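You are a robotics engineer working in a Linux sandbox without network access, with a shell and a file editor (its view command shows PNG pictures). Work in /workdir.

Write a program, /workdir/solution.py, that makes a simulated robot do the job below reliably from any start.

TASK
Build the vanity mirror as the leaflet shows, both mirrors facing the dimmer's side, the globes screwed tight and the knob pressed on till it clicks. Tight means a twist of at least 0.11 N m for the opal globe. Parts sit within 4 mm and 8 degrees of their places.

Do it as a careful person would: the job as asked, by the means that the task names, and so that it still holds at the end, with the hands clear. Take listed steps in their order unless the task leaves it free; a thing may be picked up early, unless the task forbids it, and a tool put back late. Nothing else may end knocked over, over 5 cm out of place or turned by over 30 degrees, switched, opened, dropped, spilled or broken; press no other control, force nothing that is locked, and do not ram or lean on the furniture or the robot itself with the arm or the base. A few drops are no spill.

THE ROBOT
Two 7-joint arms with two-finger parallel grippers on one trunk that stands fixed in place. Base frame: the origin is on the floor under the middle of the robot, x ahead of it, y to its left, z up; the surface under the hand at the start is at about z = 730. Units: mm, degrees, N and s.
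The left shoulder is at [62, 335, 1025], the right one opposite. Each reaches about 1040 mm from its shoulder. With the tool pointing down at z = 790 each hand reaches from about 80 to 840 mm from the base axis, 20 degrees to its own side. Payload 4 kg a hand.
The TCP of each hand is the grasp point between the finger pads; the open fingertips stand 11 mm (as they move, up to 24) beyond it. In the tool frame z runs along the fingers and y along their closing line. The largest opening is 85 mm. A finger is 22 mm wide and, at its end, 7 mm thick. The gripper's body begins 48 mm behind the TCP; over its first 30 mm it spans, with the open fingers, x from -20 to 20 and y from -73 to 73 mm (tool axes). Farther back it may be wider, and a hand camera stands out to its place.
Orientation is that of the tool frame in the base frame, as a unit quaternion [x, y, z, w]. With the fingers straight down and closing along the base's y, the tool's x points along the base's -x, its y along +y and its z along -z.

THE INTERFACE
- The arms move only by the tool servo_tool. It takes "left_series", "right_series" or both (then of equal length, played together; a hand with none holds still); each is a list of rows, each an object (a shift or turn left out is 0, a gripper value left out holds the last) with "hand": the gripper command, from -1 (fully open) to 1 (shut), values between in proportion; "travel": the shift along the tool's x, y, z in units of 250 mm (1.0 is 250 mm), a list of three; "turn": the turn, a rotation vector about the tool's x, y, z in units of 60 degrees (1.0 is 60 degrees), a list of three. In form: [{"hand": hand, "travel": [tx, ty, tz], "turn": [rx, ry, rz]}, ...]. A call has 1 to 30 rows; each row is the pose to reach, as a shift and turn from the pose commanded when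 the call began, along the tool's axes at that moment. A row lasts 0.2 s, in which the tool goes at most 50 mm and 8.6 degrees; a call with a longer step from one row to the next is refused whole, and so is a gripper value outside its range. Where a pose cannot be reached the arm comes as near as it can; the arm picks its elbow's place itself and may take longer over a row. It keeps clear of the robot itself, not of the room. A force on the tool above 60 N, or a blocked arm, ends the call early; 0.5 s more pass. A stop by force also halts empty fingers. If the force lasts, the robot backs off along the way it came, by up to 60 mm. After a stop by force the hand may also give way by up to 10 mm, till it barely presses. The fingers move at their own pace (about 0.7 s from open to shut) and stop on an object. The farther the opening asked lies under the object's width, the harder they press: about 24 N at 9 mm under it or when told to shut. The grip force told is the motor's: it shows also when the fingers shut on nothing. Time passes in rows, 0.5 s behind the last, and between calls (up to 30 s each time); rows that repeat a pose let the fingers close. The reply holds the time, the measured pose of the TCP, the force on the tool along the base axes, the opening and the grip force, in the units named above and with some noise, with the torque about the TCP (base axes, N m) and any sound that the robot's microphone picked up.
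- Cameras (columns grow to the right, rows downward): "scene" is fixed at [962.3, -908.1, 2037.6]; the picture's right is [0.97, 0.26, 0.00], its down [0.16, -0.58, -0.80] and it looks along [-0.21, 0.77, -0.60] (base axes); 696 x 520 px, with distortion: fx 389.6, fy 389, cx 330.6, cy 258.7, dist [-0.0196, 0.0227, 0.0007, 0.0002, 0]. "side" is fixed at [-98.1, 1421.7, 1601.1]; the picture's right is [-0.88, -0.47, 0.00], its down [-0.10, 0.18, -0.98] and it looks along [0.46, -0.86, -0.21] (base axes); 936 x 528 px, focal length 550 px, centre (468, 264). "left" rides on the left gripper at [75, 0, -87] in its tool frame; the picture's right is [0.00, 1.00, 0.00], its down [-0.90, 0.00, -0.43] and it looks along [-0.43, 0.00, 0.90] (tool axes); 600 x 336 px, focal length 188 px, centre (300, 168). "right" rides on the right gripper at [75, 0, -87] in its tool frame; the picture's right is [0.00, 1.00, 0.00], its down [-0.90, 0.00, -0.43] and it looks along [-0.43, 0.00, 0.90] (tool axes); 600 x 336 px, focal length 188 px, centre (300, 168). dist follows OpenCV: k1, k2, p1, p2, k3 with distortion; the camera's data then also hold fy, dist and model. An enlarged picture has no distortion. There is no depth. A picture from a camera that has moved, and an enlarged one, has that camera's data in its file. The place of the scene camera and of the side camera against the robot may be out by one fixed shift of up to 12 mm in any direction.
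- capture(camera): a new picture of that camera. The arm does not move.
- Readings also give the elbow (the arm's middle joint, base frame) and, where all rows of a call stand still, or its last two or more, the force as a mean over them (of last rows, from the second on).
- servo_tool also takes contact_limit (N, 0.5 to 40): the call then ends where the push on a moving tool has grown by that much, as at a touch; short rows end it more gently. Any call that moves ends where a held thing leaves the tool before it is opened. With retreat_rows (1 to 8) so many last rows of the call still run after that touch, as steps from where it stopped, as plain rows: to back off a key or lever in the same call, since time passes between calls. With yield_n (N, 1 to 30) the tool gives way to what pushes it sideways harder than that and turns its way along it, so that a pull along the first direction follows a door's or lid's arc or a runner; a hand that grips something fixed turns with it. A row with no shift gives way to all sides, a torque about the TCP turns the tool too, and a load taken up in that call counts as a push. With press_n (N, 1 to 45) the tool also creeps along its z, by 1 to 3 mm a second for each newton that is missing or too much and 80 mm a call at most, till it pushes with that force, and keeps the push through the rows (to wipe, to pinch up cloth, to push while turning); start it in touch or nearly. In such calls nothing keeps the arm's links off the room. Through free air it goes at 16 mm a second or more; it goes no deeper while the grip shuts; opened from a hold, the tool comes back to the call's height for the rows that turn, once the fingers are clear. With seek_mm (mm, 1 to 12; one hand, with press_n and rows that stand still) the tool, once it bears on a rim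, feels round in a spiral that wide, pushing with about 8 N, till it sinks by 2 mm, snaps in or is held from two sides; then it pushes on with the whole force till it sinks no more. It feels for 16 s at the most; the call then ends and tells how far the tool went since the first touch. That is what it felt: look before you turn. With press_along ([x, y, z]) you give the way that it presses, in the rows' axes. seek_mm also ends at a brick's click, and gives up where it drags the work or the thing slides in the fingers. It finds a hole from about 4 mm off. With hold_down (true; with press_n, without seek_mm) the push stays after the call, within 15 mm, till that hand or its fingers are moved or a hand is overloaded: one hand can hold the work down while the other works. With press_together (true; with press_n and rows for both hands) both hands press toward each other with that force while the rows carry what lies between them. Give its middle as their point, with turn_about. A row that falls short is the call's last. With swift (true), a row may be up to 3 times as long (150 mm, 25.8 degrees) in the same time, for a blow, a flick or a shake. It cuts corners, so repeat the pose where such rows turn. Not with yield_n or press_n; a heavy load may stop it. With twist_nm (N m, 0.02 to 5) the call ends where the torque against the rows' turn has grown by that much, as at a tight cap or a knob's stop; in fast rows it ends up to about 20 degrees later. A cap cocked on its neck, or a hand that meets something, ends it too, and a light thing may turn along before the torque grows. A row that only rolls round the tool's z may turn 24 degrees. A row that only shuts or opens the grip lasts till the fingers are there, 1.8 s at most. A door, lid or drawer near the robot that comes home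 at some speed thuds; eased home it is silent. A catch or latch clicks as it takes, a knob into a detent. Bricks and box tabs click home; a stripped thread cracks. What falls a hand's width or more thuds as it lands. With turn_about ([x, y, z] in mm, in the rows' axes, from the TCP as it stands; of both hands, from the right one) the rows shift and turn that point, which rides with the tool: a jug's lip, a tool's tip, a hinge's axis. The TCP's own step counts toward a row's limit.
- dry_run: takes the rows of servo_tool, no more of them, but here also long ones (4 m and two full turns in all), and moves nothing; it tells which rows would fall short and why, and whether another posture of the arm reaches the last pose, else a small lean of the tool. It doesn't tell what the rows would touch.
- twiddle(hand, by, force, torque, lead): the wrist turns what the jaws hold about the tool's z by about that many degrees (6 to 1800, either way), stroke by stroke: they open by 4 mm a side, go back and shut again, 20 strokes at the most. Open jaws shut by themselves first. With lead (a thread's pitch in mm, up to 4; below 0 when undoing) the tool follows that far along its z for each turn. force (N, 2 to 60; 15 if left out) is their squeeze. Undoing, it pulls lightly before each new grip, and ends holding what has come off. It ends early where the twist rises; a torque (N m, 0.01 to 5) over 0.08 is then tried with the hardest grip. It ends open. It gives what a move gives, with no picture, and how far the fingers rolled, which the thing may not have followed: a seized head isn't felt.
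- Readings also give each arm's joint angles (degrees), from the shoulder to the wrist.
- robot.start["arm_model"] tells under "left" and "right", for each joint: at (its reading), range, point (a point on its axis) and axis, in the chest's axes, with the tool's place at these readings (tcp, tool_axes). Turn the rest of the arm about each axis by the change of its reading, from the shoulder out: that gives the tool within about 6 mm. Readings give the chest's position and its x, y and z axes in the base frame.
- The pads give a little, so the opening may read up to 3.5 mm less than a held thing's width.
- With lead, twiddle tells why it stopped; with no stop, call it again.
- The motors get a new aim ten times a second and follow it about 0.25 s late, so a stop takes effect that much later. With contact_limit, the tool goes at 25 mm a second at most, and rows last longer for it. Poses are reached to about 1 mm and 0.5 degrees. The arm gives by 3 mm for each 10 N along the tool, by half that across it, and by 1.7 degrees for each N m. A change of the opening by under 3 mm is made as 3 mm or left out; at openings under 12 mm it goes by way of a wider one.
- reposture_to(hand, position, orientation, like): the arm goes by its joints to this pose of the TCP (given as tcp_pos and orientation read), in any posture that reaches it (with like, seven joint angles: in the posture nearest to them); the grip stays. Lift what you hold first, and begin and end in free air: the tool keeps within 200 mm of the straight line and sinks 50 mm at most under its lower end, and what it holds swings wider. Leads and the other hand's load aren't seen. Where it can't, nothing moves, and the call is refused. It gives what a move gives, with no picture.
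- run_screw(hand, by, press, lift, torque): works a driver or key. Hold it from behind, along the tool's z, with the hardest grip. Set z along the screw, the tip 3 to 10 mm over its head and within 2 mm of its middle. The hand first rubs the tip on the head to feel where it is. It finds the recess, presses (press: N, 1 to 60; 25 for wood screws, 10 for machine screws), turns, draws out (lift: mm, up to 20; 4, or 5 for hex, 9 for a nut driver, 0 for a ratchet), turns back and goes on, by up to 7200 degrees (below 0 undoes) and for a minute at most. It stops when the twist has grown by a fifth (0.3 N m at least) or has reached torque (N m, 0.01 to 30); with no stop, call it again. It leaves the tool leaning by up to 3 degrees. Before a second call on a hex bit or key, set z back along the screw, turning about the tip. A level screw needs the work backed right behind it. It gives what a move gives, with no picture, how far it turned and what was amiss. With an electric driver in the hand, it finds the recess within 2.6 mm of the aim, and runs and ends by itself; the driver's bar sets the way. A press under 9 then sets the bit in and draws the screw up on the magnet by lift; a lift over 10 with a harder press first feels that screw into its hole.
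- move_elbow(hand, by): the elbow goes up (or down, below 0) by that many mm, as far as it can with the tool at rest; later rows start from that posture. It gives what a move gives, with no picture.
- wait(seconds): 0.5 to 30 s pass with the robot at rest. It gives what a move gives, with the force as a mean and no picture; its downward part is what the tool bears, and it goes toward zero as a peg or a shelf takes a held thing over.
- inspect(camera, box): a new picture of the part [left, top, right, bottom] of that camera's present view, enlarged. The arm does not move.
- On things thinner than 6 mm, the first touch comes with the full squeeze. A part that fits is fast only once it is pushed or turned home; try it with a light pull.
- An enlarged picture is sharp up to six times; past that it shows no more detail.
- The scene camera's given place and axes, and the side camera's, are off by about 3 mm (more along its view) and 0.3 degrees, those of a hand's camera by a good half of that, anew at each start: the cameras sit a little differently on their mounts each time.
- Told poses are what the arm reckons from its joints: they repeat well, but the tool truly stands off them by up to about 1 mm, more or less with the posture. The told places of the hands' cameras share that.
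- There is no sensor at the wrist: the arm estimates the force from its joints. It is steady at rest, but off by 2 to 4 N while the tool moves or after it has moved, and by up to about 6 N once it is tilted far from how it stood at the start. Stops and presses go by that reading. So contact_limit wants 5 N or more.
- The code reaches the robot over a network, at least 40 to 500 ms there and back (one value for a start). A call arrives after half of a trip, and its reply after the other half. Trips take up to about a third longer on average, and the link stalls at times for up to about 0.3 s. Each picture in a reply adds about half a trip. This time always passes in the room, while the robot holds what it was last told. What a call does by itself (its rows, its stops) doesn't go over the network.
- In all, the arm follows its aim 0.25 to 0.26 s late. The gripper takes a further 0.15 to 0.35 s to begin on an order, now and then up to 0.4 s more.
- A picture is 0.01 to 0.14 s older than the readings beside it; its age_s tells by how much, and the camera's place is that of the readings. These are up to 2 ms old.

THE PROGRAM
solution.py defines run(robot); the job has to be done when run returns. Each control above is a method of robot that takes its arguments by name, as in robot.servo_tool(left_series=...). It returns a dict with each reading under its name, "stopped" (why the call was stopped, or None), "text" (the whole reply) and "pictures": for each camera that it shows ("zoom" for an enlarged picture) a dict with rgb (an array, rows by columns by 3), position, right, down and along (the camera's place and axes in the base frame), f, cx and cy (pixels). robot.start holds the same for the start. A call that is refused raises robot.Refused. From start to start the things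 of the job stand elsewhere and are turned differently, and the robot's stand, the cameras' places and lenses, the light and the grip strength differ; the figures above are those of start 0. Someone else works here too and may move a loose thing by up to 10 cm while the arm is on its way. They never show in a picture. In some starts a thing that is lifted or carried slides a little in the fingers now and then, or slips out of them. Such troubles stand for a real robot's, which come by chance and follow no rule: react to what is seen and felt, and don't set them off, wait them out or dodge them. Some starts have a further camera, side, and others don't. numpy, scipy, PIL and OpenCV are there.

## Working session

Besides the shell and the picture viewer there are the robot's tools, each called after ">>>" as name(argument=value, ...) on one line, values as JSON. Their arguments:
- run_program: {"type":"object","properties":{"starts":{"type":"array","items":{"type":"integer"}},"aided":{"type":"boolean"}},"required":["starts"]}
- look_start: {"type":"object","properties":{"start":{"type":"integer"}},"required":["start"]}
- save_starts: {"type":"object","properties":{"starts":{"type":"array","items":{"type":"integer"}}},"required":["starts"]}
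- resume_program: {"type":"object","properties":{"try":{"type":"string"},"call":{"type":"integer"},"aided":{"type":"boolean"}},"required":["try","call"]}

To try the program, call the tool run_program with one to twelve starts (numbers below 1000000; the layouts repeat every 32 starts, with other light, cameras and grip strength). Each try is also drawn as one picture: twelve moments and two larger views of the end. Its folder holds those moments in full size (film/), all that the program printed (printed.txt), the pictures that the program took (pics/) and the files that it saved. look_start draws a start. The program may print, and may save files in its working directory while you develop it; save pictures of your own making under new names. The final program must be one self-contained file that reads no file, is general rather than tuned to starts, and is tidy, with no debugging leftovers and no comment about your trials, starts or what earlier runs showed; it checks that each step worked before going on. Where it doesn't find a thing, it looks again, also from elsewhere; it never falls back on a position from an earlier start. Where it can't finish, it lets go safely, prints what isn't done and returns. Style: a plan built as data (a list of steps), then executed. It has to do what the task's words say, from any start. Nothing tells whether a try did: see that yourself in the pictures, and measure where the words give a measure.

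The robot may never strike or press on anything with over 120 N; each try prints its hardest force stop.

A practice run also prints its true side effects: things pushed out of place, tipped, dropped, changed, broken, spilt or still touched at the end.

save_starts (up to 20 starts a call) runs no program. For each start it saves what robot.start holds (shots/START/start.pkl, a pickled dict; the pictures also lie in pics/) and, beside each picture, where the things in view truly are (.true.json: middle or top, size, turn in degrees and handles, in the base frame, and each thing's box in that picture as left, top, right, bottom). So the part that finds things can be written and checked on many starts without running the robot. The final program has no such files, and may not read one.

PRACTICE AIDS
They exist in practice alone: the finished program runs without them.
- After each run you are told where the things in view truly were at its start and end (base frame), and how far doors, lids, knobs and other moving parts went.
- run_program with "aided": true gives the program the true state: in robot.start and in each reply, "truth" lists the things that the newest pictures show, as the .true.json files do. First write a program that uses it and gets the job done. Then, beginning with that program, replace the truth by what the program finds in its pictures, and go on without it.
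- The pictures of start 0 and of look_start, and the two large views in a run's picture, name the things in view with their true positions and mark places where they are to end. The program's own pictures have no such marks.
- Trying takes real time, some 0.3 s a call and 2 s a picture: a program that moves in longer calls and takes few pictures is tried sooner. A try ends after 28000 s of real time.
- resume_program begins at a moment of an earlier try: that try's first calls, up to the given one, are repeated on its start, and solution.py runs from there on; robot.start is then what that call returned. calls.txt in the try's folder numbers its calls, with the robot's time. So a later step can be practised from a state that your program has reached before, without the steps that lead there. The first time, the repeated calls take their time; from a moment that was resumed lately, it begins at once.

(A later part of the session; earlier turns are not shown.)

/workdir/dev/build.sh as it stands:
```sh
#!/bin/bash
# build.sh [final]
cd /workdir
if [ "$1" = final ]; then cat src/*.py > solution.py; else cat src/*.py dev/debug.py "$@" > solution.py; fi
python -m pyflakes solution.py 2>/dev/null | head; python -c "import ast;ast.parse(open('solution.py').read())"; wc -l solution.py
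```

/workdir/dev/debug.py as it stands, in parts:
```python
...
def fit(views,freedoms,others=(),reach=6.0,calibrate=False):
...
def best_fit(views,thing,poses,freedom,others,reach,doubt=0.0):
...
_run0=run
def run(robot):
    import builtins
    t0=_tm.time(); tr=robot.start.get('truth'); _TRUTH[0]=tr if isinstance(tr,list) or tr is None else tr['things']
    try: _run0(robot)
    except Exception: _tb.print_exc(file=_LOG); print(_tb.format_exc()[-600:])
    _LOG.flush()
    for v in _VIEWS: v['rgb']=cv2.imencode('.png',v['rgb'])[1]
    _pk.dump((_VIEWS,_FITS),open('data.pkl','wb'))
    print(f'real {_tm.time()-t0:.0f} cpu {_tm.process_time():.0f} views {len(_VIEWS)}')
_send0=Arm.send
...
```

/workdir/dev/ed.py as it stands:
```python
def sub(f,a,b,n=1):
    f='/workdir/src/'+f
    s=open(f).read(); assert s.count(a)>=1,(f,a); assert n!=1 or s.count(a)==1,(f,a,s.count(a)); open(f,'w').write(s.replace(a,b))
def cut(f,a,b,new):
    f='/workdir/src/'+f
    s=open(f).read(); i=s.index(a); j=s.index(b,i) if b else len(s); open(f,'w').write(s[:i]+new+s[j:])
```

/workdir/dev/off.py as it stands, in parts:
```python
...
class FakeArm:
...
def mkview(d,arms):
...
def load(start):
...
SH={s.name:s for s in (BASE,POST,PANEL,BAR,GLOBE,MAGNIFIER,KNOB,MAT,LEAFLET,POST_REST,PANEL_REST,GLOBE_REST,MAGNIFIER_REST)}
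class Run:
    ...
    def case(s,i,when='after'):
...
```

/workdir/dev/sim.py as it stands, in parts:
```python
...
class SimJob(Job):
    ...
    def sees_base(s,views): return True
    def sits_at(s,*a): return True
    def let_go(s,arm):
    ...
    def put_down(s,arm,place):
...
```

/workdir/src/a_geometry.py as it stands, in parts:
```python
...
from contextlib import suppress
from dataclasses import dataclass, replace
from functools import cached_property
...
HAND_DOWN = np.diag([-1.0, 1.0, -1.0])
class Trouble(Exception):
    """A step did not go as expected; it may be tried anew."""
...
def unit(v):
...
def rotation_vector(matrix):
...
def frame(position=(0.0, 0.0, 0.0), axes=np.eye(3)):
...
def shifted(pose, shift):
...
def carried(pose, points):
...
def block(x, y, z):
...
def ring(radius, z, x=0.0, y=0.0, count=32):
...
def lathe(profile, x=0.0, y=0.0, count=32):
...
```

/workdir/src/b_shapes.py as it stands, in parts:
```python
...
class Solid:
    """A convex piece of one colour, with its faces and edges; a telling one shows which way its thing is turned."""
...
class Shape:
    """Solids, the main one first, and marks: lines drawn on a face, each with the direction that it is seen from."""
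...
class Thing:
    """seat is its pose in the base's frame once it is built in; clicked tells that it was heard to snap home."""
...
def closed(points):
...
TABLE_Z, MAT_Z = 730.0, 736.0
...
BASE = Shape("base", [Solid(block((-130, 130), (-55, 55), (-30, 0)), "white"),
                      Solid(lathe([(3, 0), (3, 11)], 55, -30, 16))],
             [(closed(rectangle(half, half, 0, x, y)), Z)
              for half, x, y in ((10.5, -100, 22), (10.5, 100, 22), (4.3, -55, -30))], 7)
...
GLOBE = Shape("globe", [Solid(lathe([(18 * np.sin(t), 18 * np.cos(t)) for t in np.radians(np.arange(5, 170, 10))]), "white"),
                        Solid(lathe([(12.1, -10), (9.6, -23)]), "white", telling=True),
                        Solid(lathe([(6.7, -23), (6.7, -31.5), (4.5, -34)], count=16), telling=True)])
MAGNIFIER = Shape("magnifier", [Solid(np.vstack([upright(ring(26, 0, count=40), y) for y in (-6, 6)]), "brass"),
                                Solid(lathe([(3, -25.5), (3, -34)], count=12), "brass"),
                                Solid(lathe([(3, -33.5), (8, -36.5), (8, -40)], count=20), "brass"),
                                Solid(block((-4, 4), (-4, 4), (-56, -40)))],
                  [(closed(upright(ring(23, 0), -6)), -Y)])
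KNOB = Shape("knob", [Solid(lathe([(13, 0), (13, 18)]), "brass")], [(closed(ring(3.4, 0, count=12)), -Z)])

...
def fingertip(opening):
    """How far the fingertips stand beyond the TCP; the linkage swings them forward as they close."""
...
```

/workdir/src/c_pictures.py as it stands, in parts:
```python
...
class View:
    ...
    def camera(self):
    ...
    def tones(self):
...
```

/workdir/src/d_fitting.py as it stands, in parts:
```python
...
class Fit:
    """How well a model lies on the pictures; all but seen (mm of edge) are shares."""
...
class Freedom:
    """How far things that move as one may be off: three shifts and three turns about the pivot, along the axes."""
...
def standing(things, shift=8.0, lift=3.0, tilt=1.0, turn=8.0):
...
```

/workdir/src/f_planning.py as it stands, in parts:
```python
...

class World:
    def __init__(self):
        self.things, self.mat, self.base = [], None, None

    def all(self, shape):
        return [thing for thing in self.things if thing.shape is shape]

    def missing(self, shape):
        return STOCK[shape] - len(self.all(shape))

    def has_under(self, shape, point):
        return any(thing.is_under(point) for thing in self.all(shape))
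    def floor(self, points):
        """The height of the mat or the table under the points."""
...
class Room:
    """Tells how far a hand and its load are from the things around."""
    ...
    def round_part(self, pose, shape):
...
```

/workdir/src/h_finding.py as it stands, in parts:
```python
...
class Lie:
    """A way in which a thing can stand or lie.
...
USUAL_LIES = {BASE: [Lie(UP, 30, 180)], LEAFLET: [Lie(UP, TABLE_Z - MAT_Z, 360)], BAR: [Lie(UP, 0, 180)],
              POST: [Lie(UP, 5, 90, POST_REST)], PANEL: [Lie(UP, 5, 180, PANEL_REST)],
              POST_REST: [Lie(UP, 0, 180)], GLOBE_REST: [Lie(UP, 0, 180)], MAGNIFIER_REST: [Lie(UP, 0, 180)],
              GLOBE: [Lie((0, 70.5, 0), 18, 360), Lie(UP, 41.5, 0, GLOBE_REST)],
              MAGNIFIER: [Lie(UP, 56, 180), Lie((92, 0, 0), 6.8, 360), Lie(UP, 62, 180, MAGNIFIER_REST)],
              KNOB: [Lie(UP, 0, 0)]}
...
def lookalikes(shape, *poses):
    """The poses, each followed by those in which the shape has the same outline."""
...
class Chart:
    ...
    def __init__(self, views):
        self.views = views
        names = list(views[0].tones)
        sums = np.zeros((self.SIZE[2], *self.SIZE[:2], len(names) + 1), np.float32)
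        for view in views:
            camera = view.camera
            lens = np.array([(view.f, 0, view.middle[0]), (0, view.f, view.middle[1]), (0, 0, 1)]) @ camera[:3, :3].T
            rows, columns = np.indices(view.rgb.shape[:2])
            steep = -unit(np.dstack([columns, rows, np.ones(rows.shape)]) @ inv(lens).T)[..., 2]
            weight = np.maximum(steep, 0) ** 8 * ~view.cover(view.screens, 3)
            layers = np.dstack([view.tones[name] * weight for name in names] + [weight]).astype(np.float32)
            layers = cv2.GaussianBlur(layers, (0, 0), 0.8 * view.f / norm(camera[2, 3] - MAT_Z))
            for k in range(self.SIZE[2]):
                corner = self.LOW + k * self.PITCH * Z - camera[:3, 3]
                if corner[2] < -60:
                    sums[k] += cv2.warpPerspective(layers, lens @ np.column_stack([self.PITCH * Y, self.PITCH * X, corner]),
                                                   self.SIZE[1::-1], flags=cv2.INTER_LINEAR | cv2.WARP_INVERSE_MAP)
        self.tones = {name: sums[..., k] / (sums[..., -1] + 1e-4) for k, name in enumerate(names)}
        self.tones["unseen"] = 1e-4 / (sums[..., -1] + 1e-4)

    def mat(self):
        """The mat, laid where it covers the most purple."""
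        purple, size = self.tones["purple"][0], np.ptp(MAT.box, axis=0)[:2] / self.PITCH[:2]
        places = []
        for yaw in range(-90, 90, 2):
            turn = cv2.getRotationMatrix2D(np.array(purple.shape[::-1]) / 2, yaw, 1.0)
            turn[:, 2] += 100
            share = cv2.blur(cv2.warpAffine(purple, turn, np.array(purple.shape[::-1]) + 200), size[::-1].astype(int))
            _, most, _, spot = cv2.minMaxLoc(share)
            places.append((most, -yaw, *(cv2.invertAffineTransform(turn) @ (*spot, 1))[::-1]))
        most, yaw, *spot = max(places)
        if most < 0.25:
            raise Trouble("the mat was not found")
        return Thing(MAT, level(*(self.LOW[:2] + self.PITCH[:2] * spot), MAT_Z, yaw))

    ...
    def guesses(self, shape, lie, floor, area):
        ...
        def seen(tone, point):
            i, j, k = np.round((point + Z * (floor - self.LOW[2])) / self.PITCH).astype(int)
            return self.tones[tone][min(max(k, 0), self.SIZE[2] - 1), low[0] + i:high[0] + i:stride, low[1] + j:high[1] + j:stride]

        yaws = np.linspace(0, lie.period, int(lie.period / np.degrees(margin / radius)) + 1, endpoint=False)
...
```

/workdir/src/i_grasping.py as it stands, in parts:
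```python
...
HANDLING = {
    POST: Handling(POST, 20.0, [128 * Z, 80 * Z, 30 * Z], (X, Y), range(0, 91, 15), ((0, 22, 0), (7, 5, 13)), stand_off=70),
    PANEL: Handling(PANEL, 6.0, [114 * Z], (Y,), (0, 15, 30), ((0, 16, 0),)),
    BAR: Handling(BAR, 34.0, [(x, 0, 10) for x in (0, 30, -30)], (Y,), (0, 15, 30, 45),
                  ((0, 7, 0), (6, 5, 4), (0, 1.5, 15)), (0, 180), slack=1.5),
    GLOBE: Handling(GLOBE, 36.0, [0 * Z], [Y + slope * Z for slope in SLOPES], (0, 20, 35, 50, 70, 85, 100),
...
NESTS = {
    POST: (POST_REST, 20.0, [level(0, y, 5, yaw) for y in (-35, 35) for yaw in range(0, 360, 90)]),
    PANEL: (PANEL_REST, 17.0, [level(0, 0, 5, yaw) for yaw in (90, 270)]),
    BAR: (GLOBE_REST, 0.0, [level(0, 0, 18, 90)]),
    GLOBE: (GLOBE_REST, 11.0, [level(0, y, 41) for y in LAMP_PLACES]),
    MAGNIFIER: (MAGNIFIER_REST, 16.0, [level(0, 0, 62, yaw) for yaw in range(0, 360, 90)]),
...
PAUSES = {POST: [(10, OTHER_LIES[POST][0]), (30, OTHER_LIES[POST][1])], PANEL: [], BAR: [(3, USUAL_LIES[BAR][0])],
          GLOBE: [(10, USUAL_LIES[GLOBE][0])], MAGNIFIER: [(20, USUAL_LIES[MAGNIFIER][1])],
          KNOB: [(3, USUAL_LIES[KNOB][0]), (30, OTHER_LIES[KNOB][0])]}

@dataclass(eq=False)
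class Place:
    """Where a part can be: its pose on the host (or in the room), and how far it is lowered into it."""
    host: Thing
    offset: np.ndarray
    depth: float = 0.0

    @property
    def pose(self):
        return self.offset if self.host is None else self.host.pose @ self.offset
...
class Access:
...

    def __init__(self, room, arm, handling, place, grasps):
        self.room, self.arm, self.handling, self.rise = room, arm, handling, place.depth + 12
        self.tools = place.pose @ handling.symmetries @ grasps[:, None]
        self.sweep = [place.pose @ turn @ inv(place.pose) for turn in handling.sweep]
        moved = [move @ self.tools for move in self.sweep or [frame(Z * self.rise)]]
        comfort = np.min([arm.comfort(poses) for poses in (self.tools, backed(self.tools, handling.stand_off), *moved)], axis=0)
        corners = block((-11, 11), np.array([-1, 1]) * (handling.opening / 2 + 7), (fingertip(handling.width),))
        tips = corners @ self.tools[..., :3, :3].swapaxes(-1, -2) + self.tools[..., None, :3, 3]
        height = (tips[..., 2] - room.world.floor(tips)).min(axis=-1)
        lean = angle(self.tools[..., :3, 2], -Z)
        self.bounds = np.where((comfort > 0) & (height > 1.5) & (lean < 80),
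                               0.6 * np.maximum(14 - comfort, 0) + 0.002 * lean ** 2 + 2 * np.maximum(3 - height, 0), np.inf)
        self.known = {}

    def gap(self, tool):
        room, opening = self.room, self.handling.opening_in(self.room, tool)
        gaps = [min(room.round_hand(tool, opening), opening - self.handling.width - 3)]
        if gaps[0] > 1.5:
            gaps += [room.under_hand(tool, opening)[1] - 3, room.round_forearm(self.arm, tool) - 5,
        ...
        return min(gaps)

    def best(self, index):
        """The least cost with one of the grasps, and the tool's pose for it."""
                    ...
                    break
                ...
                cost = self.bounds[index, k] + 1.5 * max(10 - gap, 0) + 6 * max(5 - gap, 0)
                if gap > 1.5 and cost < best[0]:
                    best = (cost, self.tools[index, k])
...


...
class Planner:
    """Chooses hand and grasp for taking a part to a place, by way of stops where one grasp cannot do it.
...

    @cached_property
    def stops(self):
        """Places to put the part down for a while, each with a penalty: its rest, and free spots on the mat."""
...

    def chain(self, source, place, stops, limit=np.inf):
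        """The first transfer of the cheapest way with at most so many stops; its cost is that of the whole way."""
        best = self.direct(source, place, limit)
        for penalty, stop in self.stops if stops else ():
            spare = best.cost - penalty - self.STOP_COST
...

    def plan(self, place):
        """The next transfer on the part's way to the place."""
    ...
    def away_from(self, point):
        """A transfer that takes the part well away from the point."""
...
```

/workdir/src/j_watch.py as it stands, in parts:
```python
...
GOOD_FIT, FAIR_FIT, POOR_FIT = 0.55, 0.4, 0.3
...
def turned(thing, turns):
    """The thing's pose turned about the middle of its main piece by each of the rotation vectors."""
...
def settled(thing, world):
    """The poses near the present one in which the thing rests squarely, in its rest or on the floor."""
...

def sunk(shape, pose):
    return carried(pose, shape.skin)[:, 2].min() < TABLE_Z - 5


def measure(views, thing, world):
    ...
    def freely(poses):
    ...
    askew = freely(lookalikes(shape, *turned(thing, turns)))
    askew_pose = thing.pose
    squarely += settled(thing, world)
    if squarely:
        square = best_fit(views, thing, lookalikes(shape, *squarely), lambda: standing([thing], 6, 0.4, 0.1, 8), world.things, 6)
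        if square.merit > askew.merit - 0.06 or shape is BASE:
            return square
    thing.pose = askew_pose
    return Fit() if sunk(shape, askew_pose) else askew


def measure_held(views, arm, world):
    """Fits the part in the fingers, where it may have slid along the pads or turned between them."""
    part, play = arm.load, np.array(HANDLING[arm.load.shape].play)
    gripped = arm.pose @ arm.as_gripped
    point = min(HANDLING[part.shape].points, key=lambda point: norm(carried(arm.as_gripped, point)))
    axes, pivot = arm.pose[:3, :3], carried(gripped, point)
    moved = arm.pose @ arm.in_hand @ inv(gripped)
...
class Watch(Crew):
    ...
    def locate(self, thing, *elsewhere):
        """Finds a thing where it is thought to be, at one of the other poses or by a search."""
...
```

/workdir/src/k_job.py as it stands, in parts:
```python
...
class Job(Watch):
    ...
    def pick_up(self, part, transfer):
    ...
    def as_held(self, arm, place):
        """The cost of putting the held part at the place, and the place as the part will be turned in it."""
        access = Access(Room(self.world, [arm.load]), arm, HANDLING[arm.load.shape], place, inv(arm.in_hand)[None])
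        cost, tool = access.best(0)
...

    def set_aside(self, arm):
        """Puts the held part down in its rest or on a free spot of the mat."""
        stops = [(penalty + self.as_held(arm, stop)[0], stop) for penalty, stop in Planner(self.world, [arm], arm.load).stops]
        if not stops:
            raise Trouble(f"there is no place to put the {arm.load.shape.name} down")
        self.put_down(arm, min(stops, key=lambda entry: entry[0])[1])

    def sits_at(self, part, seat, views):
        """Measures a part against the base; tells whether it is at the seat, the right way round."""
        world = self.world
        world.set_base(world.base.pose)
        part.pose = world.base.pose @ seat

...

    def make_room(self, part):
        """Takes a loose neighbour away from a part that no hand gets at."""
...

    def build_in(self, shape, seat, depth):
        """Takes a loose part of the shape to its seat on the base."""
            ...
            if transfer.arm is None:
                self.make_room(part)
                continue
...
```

View /workdir/pics/m1.png

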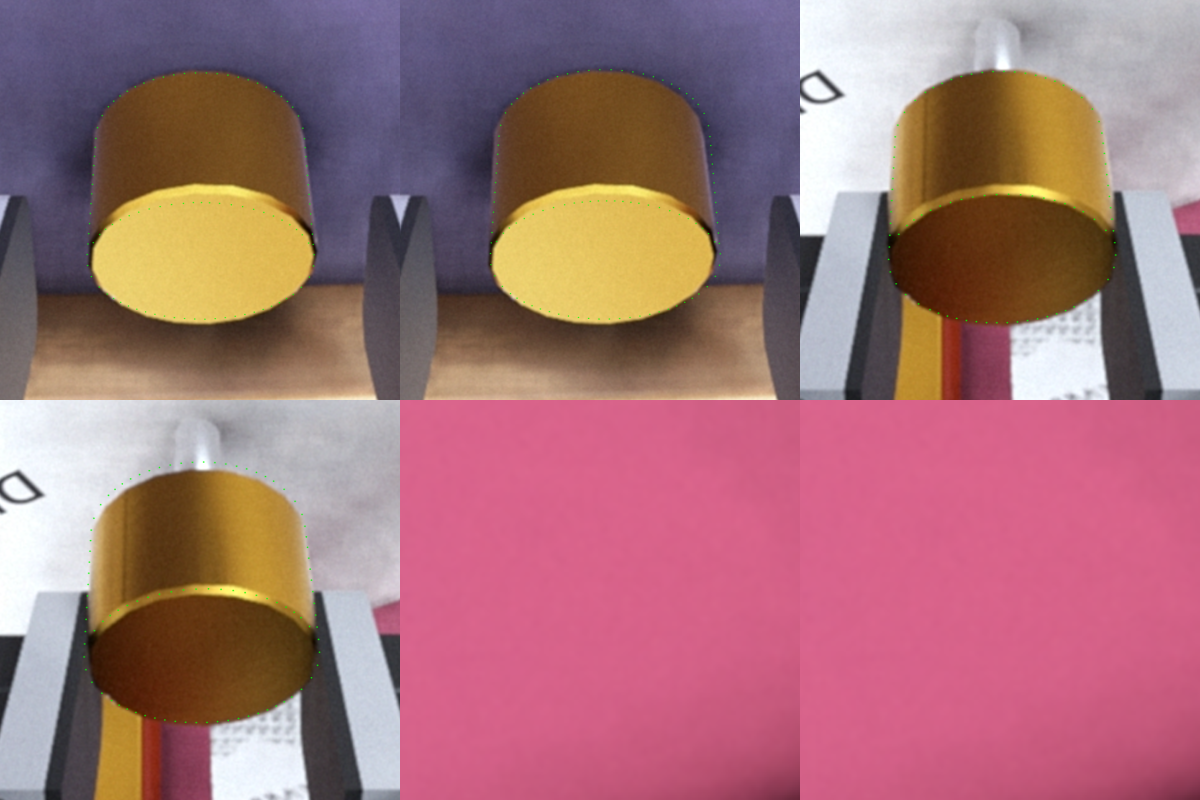

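```bash
cd /workdir; export PYTHONPATH=$PYTHONPATH:/workdir/dev; sed -n '/^class Solid/,/^class Shape/p' src/b_shapes.py; sed -n '/^def lathe/,/^$/p' src/*.py; cat > /tmp/a.py <<'E'
from off import *
import off,gc
cases=[]
for d in sorted(glob.glob('/workdir/runs/02[012]_start*/data.pkl')):
    R=Run(d.split('/')[3]); n=0; seen=set()
    for i,F in enumerate(R.fits):
        if len(F['after'])==2 and F['after'][0][0][0]=='knob' and len(F['views'])==3 and n<3:
            V,Fr,O,reach=R.case(i); t=[t for t in V[0].truth+V[1].truth if 'knob' in t['name']]
            V=[v for v in V[:2] if norm(v.camera[:3,3]-Fr[0].things[0].centre)<200]
            if t and V: cases.append((d.split('/')[3],V,Fr[0].things[0].pose,Fr[0].spreads,Fr[0].axes,Fr[0].pivot,np.array(t[0]['centre']))); n+=1
    del R; gc.collect()
pickle.dump([(c[0],[dict(side=v.source.name,told=v.told,robot=v.robot,rgb=v.rgb,f=v.f,middle=v.middle,error=v.source.error) for v in c[1]],*c[2:]) for c in cases],open('/tmp/knobs.pkl','wb')); print(len(cases))
E
python /tmp/a.py; cat > /tmp/b.py <<'E'
from off import *
C=pickle.load(open('/tmp/knobs.pkl','rb'))
def mk(d):
    a=FakeArm(d['side']); a.error=d['error']; return mkview(d,{d['side']:a})
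C=[(c[0],[mk(d) for d in c[1]],*c[2:]) for c in C]
for name,prof in dict(old=[(13,0),(13,18)],a=[(13,0),(13,17),(12,18)],b=[(12,0),(13,1),(13,17),(12,18)],c=[(12.9,0),(12.9,17),(11.9,18)],d=[(12,0),(12.9,1),(12.9,17),(12,18)],e=[(12.9,0),(12.9,16.8),(11.7,18)]).items():
    sh=Shape('knob',[Solid(lathe(prof),'brass')]); E=[];Q=[]
    for run,V,pose,sp,ax,pv,tc in C:
        t=Thing(sh,pose.copy())
        for _ in range(2): r=fit(V,[Freedom([t],sp,ax,pv)],[],3.5)[0]
        E.append((t.centre-tc)@V[0].camera[:3,:3]); Q.append(r.quality)
    E=np.array(E); print(name,E.mean(0).round(2),E.std(0).round(2),np.abs(E).max(0).round(1),np.round([np.mean(Q),min(Q)],2))
E
python /tmp/b.py
```

```text
class Solid:
    """A convex piece of one colour, with its faces and edges; a telling one shows which way its thing is turned."""

    def __init__(self, points, tone=None, telling=False):
        hull = ConvexHull(points)
        self.tone, self.telling = tone, telling
        self.corners = hull.points[hull.vertices]
        self.centre = self.corners.mean(axis=0)
        self.radius = norm(self.corners - self.centre, axis=1).max()
        self.planes = np.unique(hull.equations.round(5), axis=0)
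        self.triangles = hull.points[hull.simplices]
        face, corner = np.nonzero(hull.neighbors > np.arange(len(hull.neighbors))[:, None])
        normals = np.stack([hull.equations[face, :3], hull.equations[hull.neighbors[face, corner], :3]], axis=1)
        ends = np.stack([self.triangles[face, (corner + 1) % 3], self.triangles[face, (corner + 2) % 3]], axis=1)
        fold = angle(normals[:, 0], normals[:, 1])
        self.ends, self.normals, self.sharp = ends[fold > 1], normals[fold > 1], fold[fold > 1] > 50

    def edges(self, eye):
        """The edges seen from the eye, and which of them are the outline."""
        facing = np.einsum("ijk,ik->ij", self.normals, unit(eye - self.ends.mean(axis=1)))
        outline = (facing[:, 0] > 0) != (facing[:, 1] > 0)
        seen = outline | ((facing.min(axis=1) > 0.2) & self.sharp)
        return self.ends[seen], outline[seen]

    def hides(self, eye, points, skin=0.4):
        """Which of the points lie in this piece or behind it."""
        rays = eye - points
        along = np.clip(np.sum((self.centre - points) * rays, axis=1) / np.sum(rays * rays, axis=1), 0, 1)
        hidden = norm(points + along[:, None] * rays - self.centre, axis=1) < self.radius
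        height = points[hidden] @ self.planes[:, :3].T + self.planes[:, 3] + skin
        rate = rays[hidden] @ self.planes[:, :3].T
        crossing = -height / np.where(np.abs(rate) < 1e-9, 1e-9, rate)
        enter = np.where(rate < -1e-9, crossing, 0.0).max(axis=1, initial=0.0)
        leave = np.where(rate >= -1e-9, crossing, 1.0).min(axis=1, initial=1.0)
        hidden[hidden] = enter < leave
        return hidden

    def skin(self, spacing):
        """Points all over the surface, about so far apart."""
        points = [self.corners]
        for a, b, c in self.triangles:
            count = int(max(norm(b - a), norm(c - a), norm(c - b)) / spacing * 1.5) + 1
            u, v = np.mgrid[:count + 1, :count + 1].reshape(2, -1, 1) / count
            points.append((a + u * (b - a) + v * (c - a))[(u + v)[:, 0] < 1.001])
        points = np.vstack(points)
        return points[np.unique(np.round(points / spacing), axis=0, return_index=True)[1]]


class Shape:
def lathe(profile, x=0.0, y=0.0, count=32):
    return np.vstack([ring(radius, z, x, y, count) for radius, z in profile])

48
old [-0.09  0.42  2.29] [0.57 0.41 0.7 ] [1.4 1.3 4. ] [0.88 0.78]
a [-0.09  0.57  1.1 ] [0.58 0.41 0.73] [1.5 1.4 2.8] [0.88 0.77]
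b [-0.1   0.11  0.18] [0.58 0.41 0.79] [1.5 1.  2.1] [0.84 0.73]
c [-0.09  0.51  0.68] [0.57 0.4  0.73] [1.5 1.3 2.4] [0.89 0.78]
d [-0.1   0.04 -0.17] [0.58 0.41 0.78] [1.5 1.  1.8] [0.84 0.74]
e [-0.09  0.55  0.44] [0.58 0.4  0.74] [1.5 1.4 2.2] [0.88 0.78]
```

```bash
cd /workdir; export PYTHONPATH=$PYTHONPATH:/workdir/dev; sed -i 's/^for name,prof in dict(.*$/for name,prof in dict(b=[(12,0),(13,1),(13,17),(12,18)],f=[(12,0),(13,1.25),(13,16.75),(12,18)],g=[(12.1,0),(12.95,1.05),(12.95,16.95),(12.1,18)]).items():/' /tmp/b.py; python /tmp/b.py; cat > /tmp/a.py <<'E'
from off import *
import gc
NM={'post':'grooved post','globe':'opal globe','magnifier':'round magnifier','knob':'dimmer knob','mirror panel':'mirror panel','light bar':'light bar'}
E={}
for d in sorted(glob.glob('/workdir/runs/02[12]_start*/data.pkl')):
    raw,fits=pickle.load(open(d,'rb'))
    for F in fits:
        if len(F['after'])==2 and len(F['views'])==3 and F['after'][0][0][0] in NM and F['reach']==3.5:
            n,p,_=F['after'][0][0]; c=carried(p,SH[n].centre); v=raw[F['views'][2]]; T=raw[F['views'][0]]['truth']+raw[F['views'][1]]['truth']+v['truth']
            t=[t for t in v['truth'] if t['name']==NM[n]]; b=[t for t in v['truth'] if 'base' in t['name']]
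            if not t or not b or F['after'][1][0][0]!='base': continue
            e=c-min((np.array(x['centre']) for x in t),key=lambda x:norm(x-c)); eb=carried(F['after'][1][0][1],BASE.centre)-b[0]['centre']
            ray=unit(c-v['told'][:3,3]); e=e-eb*(1,1,0)
            if norm(e)<9: E.setdefault(n,[]).append((e@ray,norm(e[:2]),e[2]))
for n,e in E.items(): e=np.array(e); print(n,len(e),'ray mean/sd',e[:,0].mean().round(2),e[:,0].std().round(2),'xy pct',np.percentile(e[:,1],[50,90,99]).round(1),'z',e[:,2].mean().round(1),e[:,2].std().round(1))
E
python /tmp/a.py; f=runs/022_start13/debug.txt; n=$(grep -n "plan globe" $f | tail -1 | cut -d: -f1); awk '$1>800' $f | grep -v "base s\|^[0-9]* sight\|close_v\|locate_base" | grep -n "plan\|!!\|magn\|put_down\|pick" | cut -c1-170 | tail -42 | head -30
```

```text
b [-0.1   0.11  0.18] [0.58 0.41 0.79] [1.5 1.  2.1] [0.84 0.73]
f [-0.1   0.04 -0.27] [0.58 0.42 0.81] [1.5 1.  2. ] [0.82 0.71]
g [-0.1   0.06 -0.11] [0.58 0.41 0.78] [1.5 1.  2. ] [0.84 0.72]
post 124 ray mean/sd 0.54 1.41 xy pct [0.7 1.5 2.9] z -0.5 1.3
mirror panel 56 ray mean/sd -0.25 0.62 xy pct [0.6 1.2 1.5] z 0.2 0.6
light bar 42 ray mean/sd -0.33 0.5 xy pct [0.9 1.6 2.7] z 0.2 0.4
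globe 170 ray mean/sd 0.37 1.1 xy pct [1.  2.1 3.5] z 0.0 0.5
magnifier 44 ray mean/sd -0.9 0.54 xy pct [0.9 1.4 1.8] z 0.5 0.4
knob 286 ray mean/sd 3.86 1.06 xy pct [3.4 4.3 4.7] z -2.2 0.7
13:916   plan globe [372. -86. 751.] cost inf cpu 1.7
14:916 examine (call 408) magnifier
15:923     best#854+6 v171+2 magnifier s437 e0.94 m0.50 q0.81 311.7,-82.4,791.7 y-121.3 t0.1 mv 1.6/0.6 T -0.3,-0.5,-0.3 y-121 t0
16:923     best#860+4 v171+2 magnifier s437 e0.94 m0.50 q0.81 311.8,-82.5,791.9 y-121.3 t0.0 mv 1.1/0.1 T -0.2,-0.5,-0.1 y-121 t0
17:923 pick_up (call 412) magnifier 
18:940     fit#864 v173+1 magnifier s293 e0.93 m0.50 q0.84 310.6,-82.0,792.0 y-121.4 t0.0 mv 1.4/0.1 T -1.4,0.0,-0.0 y-121 t0
19:944     fit#865 v174+1 magnifier s272 e0.93 m0.50 q0.85 310.6,-82.1,792.0 y-121.4 t0.0 mv 0.2/0.1 T -1.4,-0.1,-0.0 y-121 t0
20:947 put_down (call 424) right 
21:960     best#866+5 v175+2 magnifier s384 e0.90 m0.50 q0.84 561.2,-163.2,778.0 y0.7 t91.9 mv 1.6/0.7 T -0.9,0.8,-0.5 y1 t92
22:960 !! put_down: Trouble the magnifier has slid too far in the fingers
23:960 !! build_in: Trouble the magnifier has slid too far in the fingers
26:964 put_down (call 434) right 
27:964 !! put_down: Trouble the magnifier cannot be put there as it sits in the fingers
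28:964 !! set_aside: Trouble the magnifier cannot be put there as it sits in the fingers
29:964 !! recover: Trouble the magnifier cannot be put there as it sits in the fingers
32:966 put_down (call 437) right 
33:966 !! put_down: Trouble the magnifier cannot be put there as it sits in the fingers
34:966 !! set_aside: Trouble the magnifier cannot be put there as it sits in the fingers
35:966 !! recover: Trouble the magnifier cannot be put there as it sits in the fingers
38:969 put_down (call 440) right 
39:969 !! put_down: Trouble the magnifier cannot be put there as it sits in the fingers
40:969 !! set_aside: Trouble the magnifier cannot be put there as it sits in the fingers
41:969 !! recover: Trouble the magnifier cannot be put there as it sits in the fingers
44:971 put_down (call 443) right 
45:971 !! put_down: Trouble the magnifier cannot be put there as it sits in the fingers
46:971 !! set_aside: Trouble the magnifier cannot be put there as it sits in the fingers
47:971 !! recover: Trouble the magnifier cannot be put there as it sits in the fingers
50:974 put_down (call 446) right 
51:974 !! put_down: Trouble the magnifier cannot be put there as it sits in the fingers
52:974 !! set_aside: Trouble the magnifier cannot be put there as it sits in the fingers
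```

```bash
cd /workdir; export PYTHONPATH=$PYTHONPATH:/workdir/dev; cat > /tmp/e.py <<'E'
from ed import *
sub('b_shapes.py','''KNOB = Shape("knob", [Solid(lathe([(13, 0), (13, 18)]), "brass")], [(closed(ring(3.4, 0, count=12)), -Z)])''',
'''KNOB = Shape("knob", [Solid(lathe([(12, 0), (13, 1), (13, 17), (12, 18)]), "brass")], [(closed(ring(3.4, 0, count=12)), -Z)])''')
f='h_finding.py'
sub(f,'''        self.tones = {name: sums[..., k] / (sums[..., -1] + 1e-4) for k, name in enumerate(names)}
        self.tones["unseen"] = 1e-4 / (sums[..., -1] + 1e-4)
''','''        self.tones = {name: np.zeros(sums.shape[:3], np.uint8) for name in names + ["unseen"]}
        for k, plane in enumerate(sums):
            total = plane[..., -1] + 1e-4
            for index, name in enumerate(names):
                self.tones[name][k] = np.clip(255 * plane[..., index] / total + 0.5, 0, 255)
            self.tones["unseen"][k] = 255 * 1e-4 / total
''')
sub(f,'''purple, size = self.tones["purple"][0], np''','''purple, size = self.tones["purple"][0] / np.float32(255), np''')
sub(f,'''            return self.tones[tone][min(max(k, 0), self.SIZE[2] - 1), low[0] + i:high[0] + i:stride, low[1] + j:high[1] + j:stride]
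''','''            plane = self.tones[tone][min(max(k, 0), self.SIZE[2] - 1)]
            return plane[low[0] + i:high[0] + i:stride, low[1] + j:high[1] + j:stride] * np.float32(1 / 255)
''')
f='i_grasping.py'
sub(f,'''    def __init__(self, room, arm, handling, place, grasps):
        self.room, self.arm, self.handling, self.rise = room, arm, handling, place.depth + 12
''','''    def __init__(self, room, arm, handling, place, grasps, margin=1.5):
        self.room, self.arm, self.handling, self.rise, self.margin = room, arm, handling, place.depth + 12, margin
''')
sub(f,"np.where((comfort > 0) & (height > 1.5) & (lean < 80),","np.where((comfort > margin - 1.5) & (height > margin) & (lean < 83 - 2 * margin),")
sub(f,"if gaps[0] > 1.5:","if gaps[0] > self.margin:")
sub(f,"if gap > 1.5 and cost","if gap > self.margin and cost")
sub(f,"MAGNIFIER: [(20, USUAL_LIES[MAGNIFIER][1])],","MAGNIFIER: [(12, USUAL_LIES[MAGNIFIER][0]), (25, USUAL_LIES[MAGNIFIER][1])],")
cut(f,'''    @cached_property
    def stops''','''    def chain''','''    def free_places(self, lie, clearance):
        """Places for the part to lie so on the mat, at a few spots near its middle."""
        shape, world, used, places = self.part.shape, self.world, [], []
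        spots = carried(world.mat.pose, block(range(-120, 121, 30), range(-420, 421, 30), (0,)))
        for spot in sorted(spots, key=lambda spot: norm(spot[:2] - (430, 0))):
            if len(used) < 4 and all(norm(spot - other) > 120 for other in used):
                poses = [lie.pose(*spot, yaw) for yaw in range(0, max(lie.period, 1), lie.period // 8 or 1)]
                poses = [shifted(pose, (spot - carried(pose, shape.centre)) * (1, 1, 0)) for pose in poses]
                poses = [pose for pose in poses if world.floor(carried(pose, shape.corners)).min() == MAT_Z
                         and self.room.round_part(pose, shape) > clearance]
                used += [spot] if poses else []
                places += [Place(None, pose) for pose in lookalikes(shape, *poses)]
        return places

    @cached_property
    def stops(self):
        """Places to put the part down for a while, each with a penalty: its rest, and free spots on the mat."""
        shape, world = self.part.shape, self.world
        rest, depth, offsets = NESTS.get(shape, (None, 0.0, []))
        stops = [(0.0, Place(host, offset, depth)) for host, offset in itertools.product(world.all(rest), offsets)
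                 if Room(world, [self.part, host]).round_part(host.pose @ offset, shape) > 5]
        return stops + [(penalty + 300 / clearance - 10, place)
                        for (penalty, lie), clearance in itertools.product(PAUSES[shape], (30, 10))
                        for place in self.free_places(lie, clearance)]

''')
sub(f,"for penalty, stop in self.stops if stops else ():","for penalty, stop in self.stops if stops and best.cost > self.STOP_COST + 5 else ():")
f='k_job.py'
sub(f,"place, inv(arm.in_hand)[None])","place, inv(arm.in_hand)[None], 0.0)")
cut(f,'''    def set_aside''','''    def sits_at''','''    def set_aside(self, arm):
        """Puts the held part down in its rest or on a free spot of the mat; failing that, just as it hangs."""
        planner, hanging = Planner(self.world, [arm], arm.load), frame(axes=HAND_DOWN) @ arm.in_hand
        lowest = min(carried(hanging, arm.load.shape.skin)[:, 2].min(), -fingertip(arm.opening) - 3)
        lie = Lie(rotation_vector(hanging[:3, :3]), hanging[2, 3] - lowest, 360)
        stops = planner.stops + [(100.0, place) for place in planner.free_places(lie, 20)]
        stops = [(penalty + self.as_held(arm, stop)[0], stop) for penalty, stop in stops]
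        if not stops:
            raise Trouble(f"there is no place to put the {arm.load.shape.name} down")
        self.put_down(arm, min(stops, key=lambda entry: entry[0])[1])

''')
cut(f,'''    def make_room''','''    def build_in''','''    def make_room(self, part, place):
        """Takes a loose neighbour away from a part that no hand gets at; first one that alone is in the way."""
        world = self.world
        near = [thing for thing in world.things if thing.shape in HANDLING and thing.seat is None
                and thing is not part and norm(thing.centre - part.centre) < 90 + thing.shape.radius]

        def rank(other):
            return Planner(world.without(other), self.arms, part).plan(place).cost, norm(other.centre - part.centre)

        for other in sorted(near, key=rank):
            self.locate(other)
            transfer = Planner(world, self.arms, other, self.troubles).away_from(part.centre)
            if transfer.arm:
                self.pick_up(other, transfer)
                return self.put_down(transfer.arm, transfer.place)
        raise Trouble(f"no grasp takes the {part.shape.name} to its place")

''')
sub(f,"self.make_room(part)","self.make_room(part, place)")
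f='f_planning.py'
sub(f,'''class World:
    def __init__(self):
        self.things, self.mat, self.base = [], None, None
''','''@dataclass
class World:
    things: list = field(default_factory=list)
    mat: Thing = None
    base: Thing = None

    def without(self, thing):
        return replace(self, things=[other for other in self.things if other is not thing])
''')
sub('a_geometry.py','import dataclass, replace','import dataclass, field, replace')
E
python /tmp/e.py; sed -n '/^def box_distance/,/^$/p' src/*.py; grep -n "^class Thing" -B2 -A16 src/b_shapes.py; sed -i "s/views {len(_VIEWS)}')/views {len(_VIEWS)} rss {__import__(\"resource\").getrusage(0).ru_maxrss\/\/1024}')/" dev/debug.py; dev/build.sh; python dev/sim.py 600 603 usual full
```

```text
def box_distance(points, boxes):
    """Least signed distance from any of the points to any of the boxes (rows of low and high corners)."""
    if len(points) == 0:
        return np.inf
    gap = np.maximum(boxes[:, None, 0] - points, points - boxes[:, None, 1])
    deepest = gap.max(axis=2).min()
    return deepest if deepest < 0 else np.sqrt((np.maximum(gap, 0.0) ** 2).sum(axis=2).min())

64-
65-@dataclass(eq=False)
66:class Thing:
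67-    """seat is its pose in the base's frame once it is built in; clicked tells that it was heard to snap home."""
68-    shape: Shape
69-    pose: np.ndarray
70-    seat: np.ndarray = None
71-    clicked: bool = False
72-
73-    @property
74-    def centre(self):
75-        return carried(self.pose, self.shape.centre)
76-
77-    def is_under(self, points):
78-        return np.all(np.abs(local(self.pose, points) - self.shape.centre)[..., :2] < np.ptp(self.shape.box, axis=0)[:2] / 2, axis=-1)
79-
80-
81-def closed(points):
82-    return np.vstack([points, points[:1]])
2140 solution.py
600 ok | post0 post0 mirr0 ligh0 glob35 glob70 glob50 glob54 magn25 knob17 | [] 12s 1472
601 ok | post15 post0 mirr15 ligh15 glob70 LEAN glob35 glob35 glob42 magn45 knob17 | [] 36s 1651
602 ok | post15 post0 mirr0 ligh0 glob35 glob70 glob54 glob50 magn25 knob17 | [] 29s 1428
```

```bash
cd /workdir; grep -n "left the tool" -B2 -A12 runs/022_start11/debug.txt | grep -v "best#" | cut -c1-200 | head -20; grep -n "left the tool" -A14 runs/022_start12/debug.txt | cut -c1-180 | tail -n +1 | grep "call\|best" | head; grep -n "^PANEL" -A3 src/b_shapes.py; ls dev
```

```text
139-212     fit#333 v31+1 post s235 e0.86 m0.85 q0.83 462.0,264.6,740.8 y177.8 t0.0 mv 0.3/0.1 T 0.0,0.6,-0.2 y179 t0
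140-215 put_down (call 107) left 
141:217   call 108 servo_tool {} stop: stopped in row 5 (left hand): the held thing left the tool; the commanded p heard: None pos [464.8, 209.9, 965.8] F [-1.5, 0.0, -0.2] w 7.1 {}
142:217 !! put_down: Trouble the left hand did not get through: stopped in row 5 (left hand): the held thing left the tool; the commanded pose is now the measured one
143:217 !! build_in: Trouble the left hand did not get through: stopped in row 5 (left hand): the held thing left the tool; the commanded pose is now the measured one
144-217 recover (call 108)
145-217 examine (call 108) post
146-217 close_views (call 108) post
149-224 search (call 114) post
208:276   call 178 servo_tool {} stop: stopped in row 11 (left hand): the held thing left the tool; the commanded  heard: thud pos [393.6, 111.8, 1041.0] F [-1.8, 1.3, -0.2] w 0.0 
211-276 recover (call 178)
212-276 examine (call 178) mirror panel
213-276 close_views (call 178) mirror panel
214-282     best#423+6 v72+2 mirror panel s1008 e0.21 m0.50 q0.14 504.1,373.7,741.3 y77.8 t1.8 mv 5.8/168.1 T 90.5,178.7,49.8 y-93 t75
215-282     best#429+4 v72+2 mirror panel s1013 e0.20 m0.50 q0.13 501.8,367.8,741.0 y78.5 t0.0 mv 5.1/168.8 T 88.7,174.8,49.5 y-93 t75
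216-282 search (call 183) mirror panel
217-291     best#433+2 v75+2 mirror panel s884 e0.80 m0.50 q0.73 349.9,194.9,760.2 y86.7 t98.2 mv 21.8/8.2 T -0.3,-1.5,-3.8 y-93 t75
218-291     best#435+2 v75+2 mirror panel s762 e0.32 m0.50 q0.24 441.4,284.2,739.4 y-2.3 t89.7 mv 5.0/2.8 T 25.8,27.8,-15.3 y-93 t75
219-291     best#437+2 v75+2 mirror panel s771 e0.32 m0.50 q0.24 441.5,284.1,739.8 y-2.4 t89.5 mv 130.2/179.1 T 25.9,27.7,-14.6 y-93 t75
103:PANEL = Shape("mirror panel", [Solid(block((-95, 95), (-3, 3), (0, 127)), "pink")],
104-              [(closed(upright(rectangle(81, 53.5, 0, 0, 63.5), -3)), -Y)], 7)
105-BAR = Shape("light bar", [Solid(block((-130, 130), (-17, 17), (0, 20)), "white")]
106-            + [Solid(lathe([(11, 20), (11, 32)], x, 0, 24), "brass") for x in LAMP_PLACES],
--
124:PANEL_REST = Shape("panel rest", [Solid(block((-20, 20), (-60, 60), (0, 22)), "oak")], spacing=7)
125-GLOBE_REST = Shape("globe rest", [Solid(block((-20, 20), (-130, 130), (0, 18)), "oak")],
126-                   [(closed(ring(7.3, 18, 0, y, 16)), Z) for y in LAMP_PLACES])
127-MAGNIFIER_REST = Shape("magnifier rest", [Solid(block((-25, 25), (-30, 30), (0, 22)), "oak")],
bench_find.py
build.sh
collect.py
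ctx.sh
debug.py
ed.py
ex1.py
ex2.py
ex3.py
ex4.py
exlib.py
lay.py
mont.py
off.py
rect.py
sim.py
truth.py
wof.py
```

View /workdir/runs/022_start11/film.png

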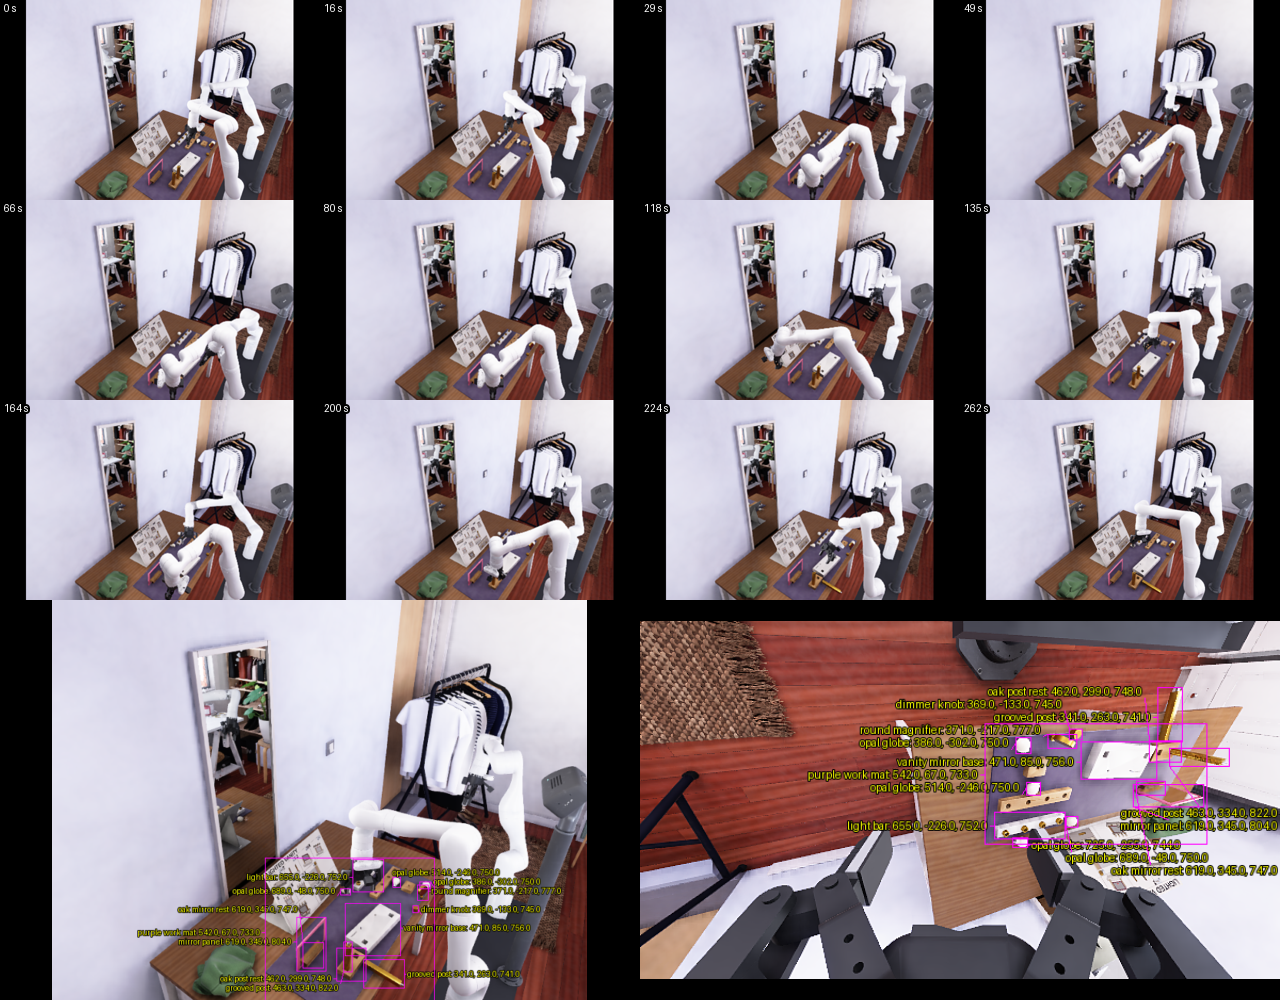

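```bash
cd /workdir; export PYTHONPATH=$PYTHONPATH:/workdir/dev; cat > /tmp/e.py <<'E'
from ed import *
f='j_watch.py'
sub(f,'''def sunk(shape, pose):''','''def propped(thing, world):
    """The poses in which a thing that rests squarely would lie if something held one of its sides up."""
    along = max(thing.pose[:3, :3].T * np.ptp(thing.shape.box, axis=0)[:, None] * (1, 1, 0), key=norm)
    poses = turned(thing, [tilt * unit(axis) for axis in (along, np.cross(Z, along)) for tilt in (7, -7, 16, -16, 28, -28)])
    return [shifted(pose, Z * (world.floor(thing.centre) - 3 - carried(pose, thing.shape.skin)[:, 2].min())) for pose in poses]


def sunk(shape, pose):''')
sub(f,"[:, 2].min() < TABLE_Z - 5","[:, 2].min() < TABLE_Z - 4 - 0.15 * shape.radius")
cut(f,'''    askew_pose = thing.pose
    squarely +=''','''def measure_held''','''    askew_pose = thing.pose
    squarely += settled(thing, world)
    if squarely:
        square = best_fit(views, thing, lookalikes(shape, *squarely), lambda: standing([thing], 6, 0.4, 0.1, 8), world.things, 6)
        square_pose = thing.pose
        if shape not in (BASE, GLOBE) and POOR_FIT < max(square.quality, askew.quality) < 0.7:
            freely([askew_pose] + propped(thing, world))
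            askew, askew_pose = freely(lookalikes(shape, thing.pose)), thing.pose
        if square.merit > askew.merit - 0.06 or shape is BASE:
            thing.pose = square_pose
            return square
    thing.pose = askew_pose
    return Fit() if sunk(shape, askew_pose) else askew


''')
E
python /tmp/e.py; dev/build.sh
```

```text
2152 solution.py
```

>>> resume_program(try="022_start11", call=108, aided=true)

```text
start 11: the program ran to its end; ended at 217 s after 0 calls; force stops 0; side effects: none; picture: runs/023_start11/film.png
truly, at the start (base frame, mm): vanity mirror base middle [471.0, 85.0, 756.0], turned 82.0 degrees; grooved post middle [463.0, 334.0, 822.0], turned -91.0 degrees; grooved post middle [462.0, 264.0, 822.0], turned 179.0 degrees; mirror panel middle [619.0, 345.0, 804.0], turned -91.0 degrees; light bar middle [655.0, -226.0, 752.0], turned -91.0 degrees; round magnifier middle [371.0, -217.0, 777.0], turned -116.0 degrees; opal globe middle [725.0, -255.0, 744.0], turned -164.0 degrees; opal globe middle [385.0, -301.0, 750.0], turned 48.0 degrees; opal globe middle [689.0, -46.0, 750.0], turned 6.0 degrees; opal globe middle [512.0, -246.0, 750.0], turned 98.0 degrees; dimmer knob middle [369.0, -133.0, 745.0], turned 31.0 degrees; oak globe rest middle [560.0, -223.0, 745.0], turned -91.0 degrees; oak magnifier rest middle [449.0, -251.0, 747.0], turned -91.0 degrees; oak post rest middle [463.0, 299.0, 748.0], turned -91.0 degrees; purple work mat middle [542.0, 67.0, 733.0], turned -91.0 degrees; oak mirror rest middle [619.0, 345.0, 747.0], turned -91.0 degrees
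truly, at the end (base frame, mm): vanity mirror base middle [471.0, 85.0, 756.0], turned 82.0 degrees; grooved post middle [463.0, 334.0, 822.0], turned -91.0 degrees; grooved post middle [351.0, 263.0, 746.0], turned 0.0 degrees; mirror panel middle [619.0, 345.0, 804.0], turned -91.0 degrees; light bar middle [655.0, -226.0, 752.0], turned -91.0 degrees; round magnifier middle [371.0, -217.0, 777.0], turned -116.0 degrees; opal globe middle [725.0, -255.0, 744.0], turned -164.0 degrees; opal globe middle [386.0, -302.0, 750.0], turned 28.0 degrees; opal globe middle [689.0, -48.0, 750.0], turned -14.0 degrees; opal globe middle [514.0, -246.0, 750.0], turned 78.0 degrees; dimmer knob middle [369.0, -133.0, 745.0], turned 31.0 degrees; oak post rest middle [462.0, 299.0, 748.0], turned -91.0 degrees; purple work mat middle [542.0, 67.0, 733.0], turned -91.0 degrees; oak mirror rest middle [619.0, 345.0, 747.0], turned -91.0 degrees; vanity mirror leaflet middle [841.0, 93.0, 863.0], turned -89.0 degrees
pending = Job(robot), make_plan()
                   ~~~^^^^^^^
  File "solution.py", line 1548, in __init__
    super().__init__(robot)
    ~~~~~~~~~~~~~~~~^^^^^^^
  File "solution.py", line 1015, in __init__
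    self.arms = [Arm(self.link, side) for side in ("left", "right")]
                 ~~~^^^^^^^^^^^^^^^^^
  File "solution.py", line 640, in __init__
    self.camera = Camera(link, side)
                  ~~~~~~^^^^^^^^^^^^
  File "solution.py", line 305, in __init__
    self.whole = link.robot.start["pictures"][name]
                 ~~~~~~~~~~~~~~~~~~~~~~~~~~~~^^^^^^
KeyError: 'left'

real 0 cpu 1 views 0 rss 85
```

```bash
cd /workdir; python - <<'E'
s=open('dev/debug.py').read()
s=s.replace("    try: _run0(robot)","    if 'left' not in robot.start.get('pictures',{}): robot.start['pictures']={k:robot.capture(camera=k)['pictures'][k] for k in('left','right')}\n    try: _run0(robot)")
open('dev/debug.py','w').write(s)
E
cat > dev/upto.py <<'E'
_mp=make_plan
def make_plan(): return _mp()[:4]
E
dev/build.sh dev/upto.py
```

```text
2155 solution.py
```

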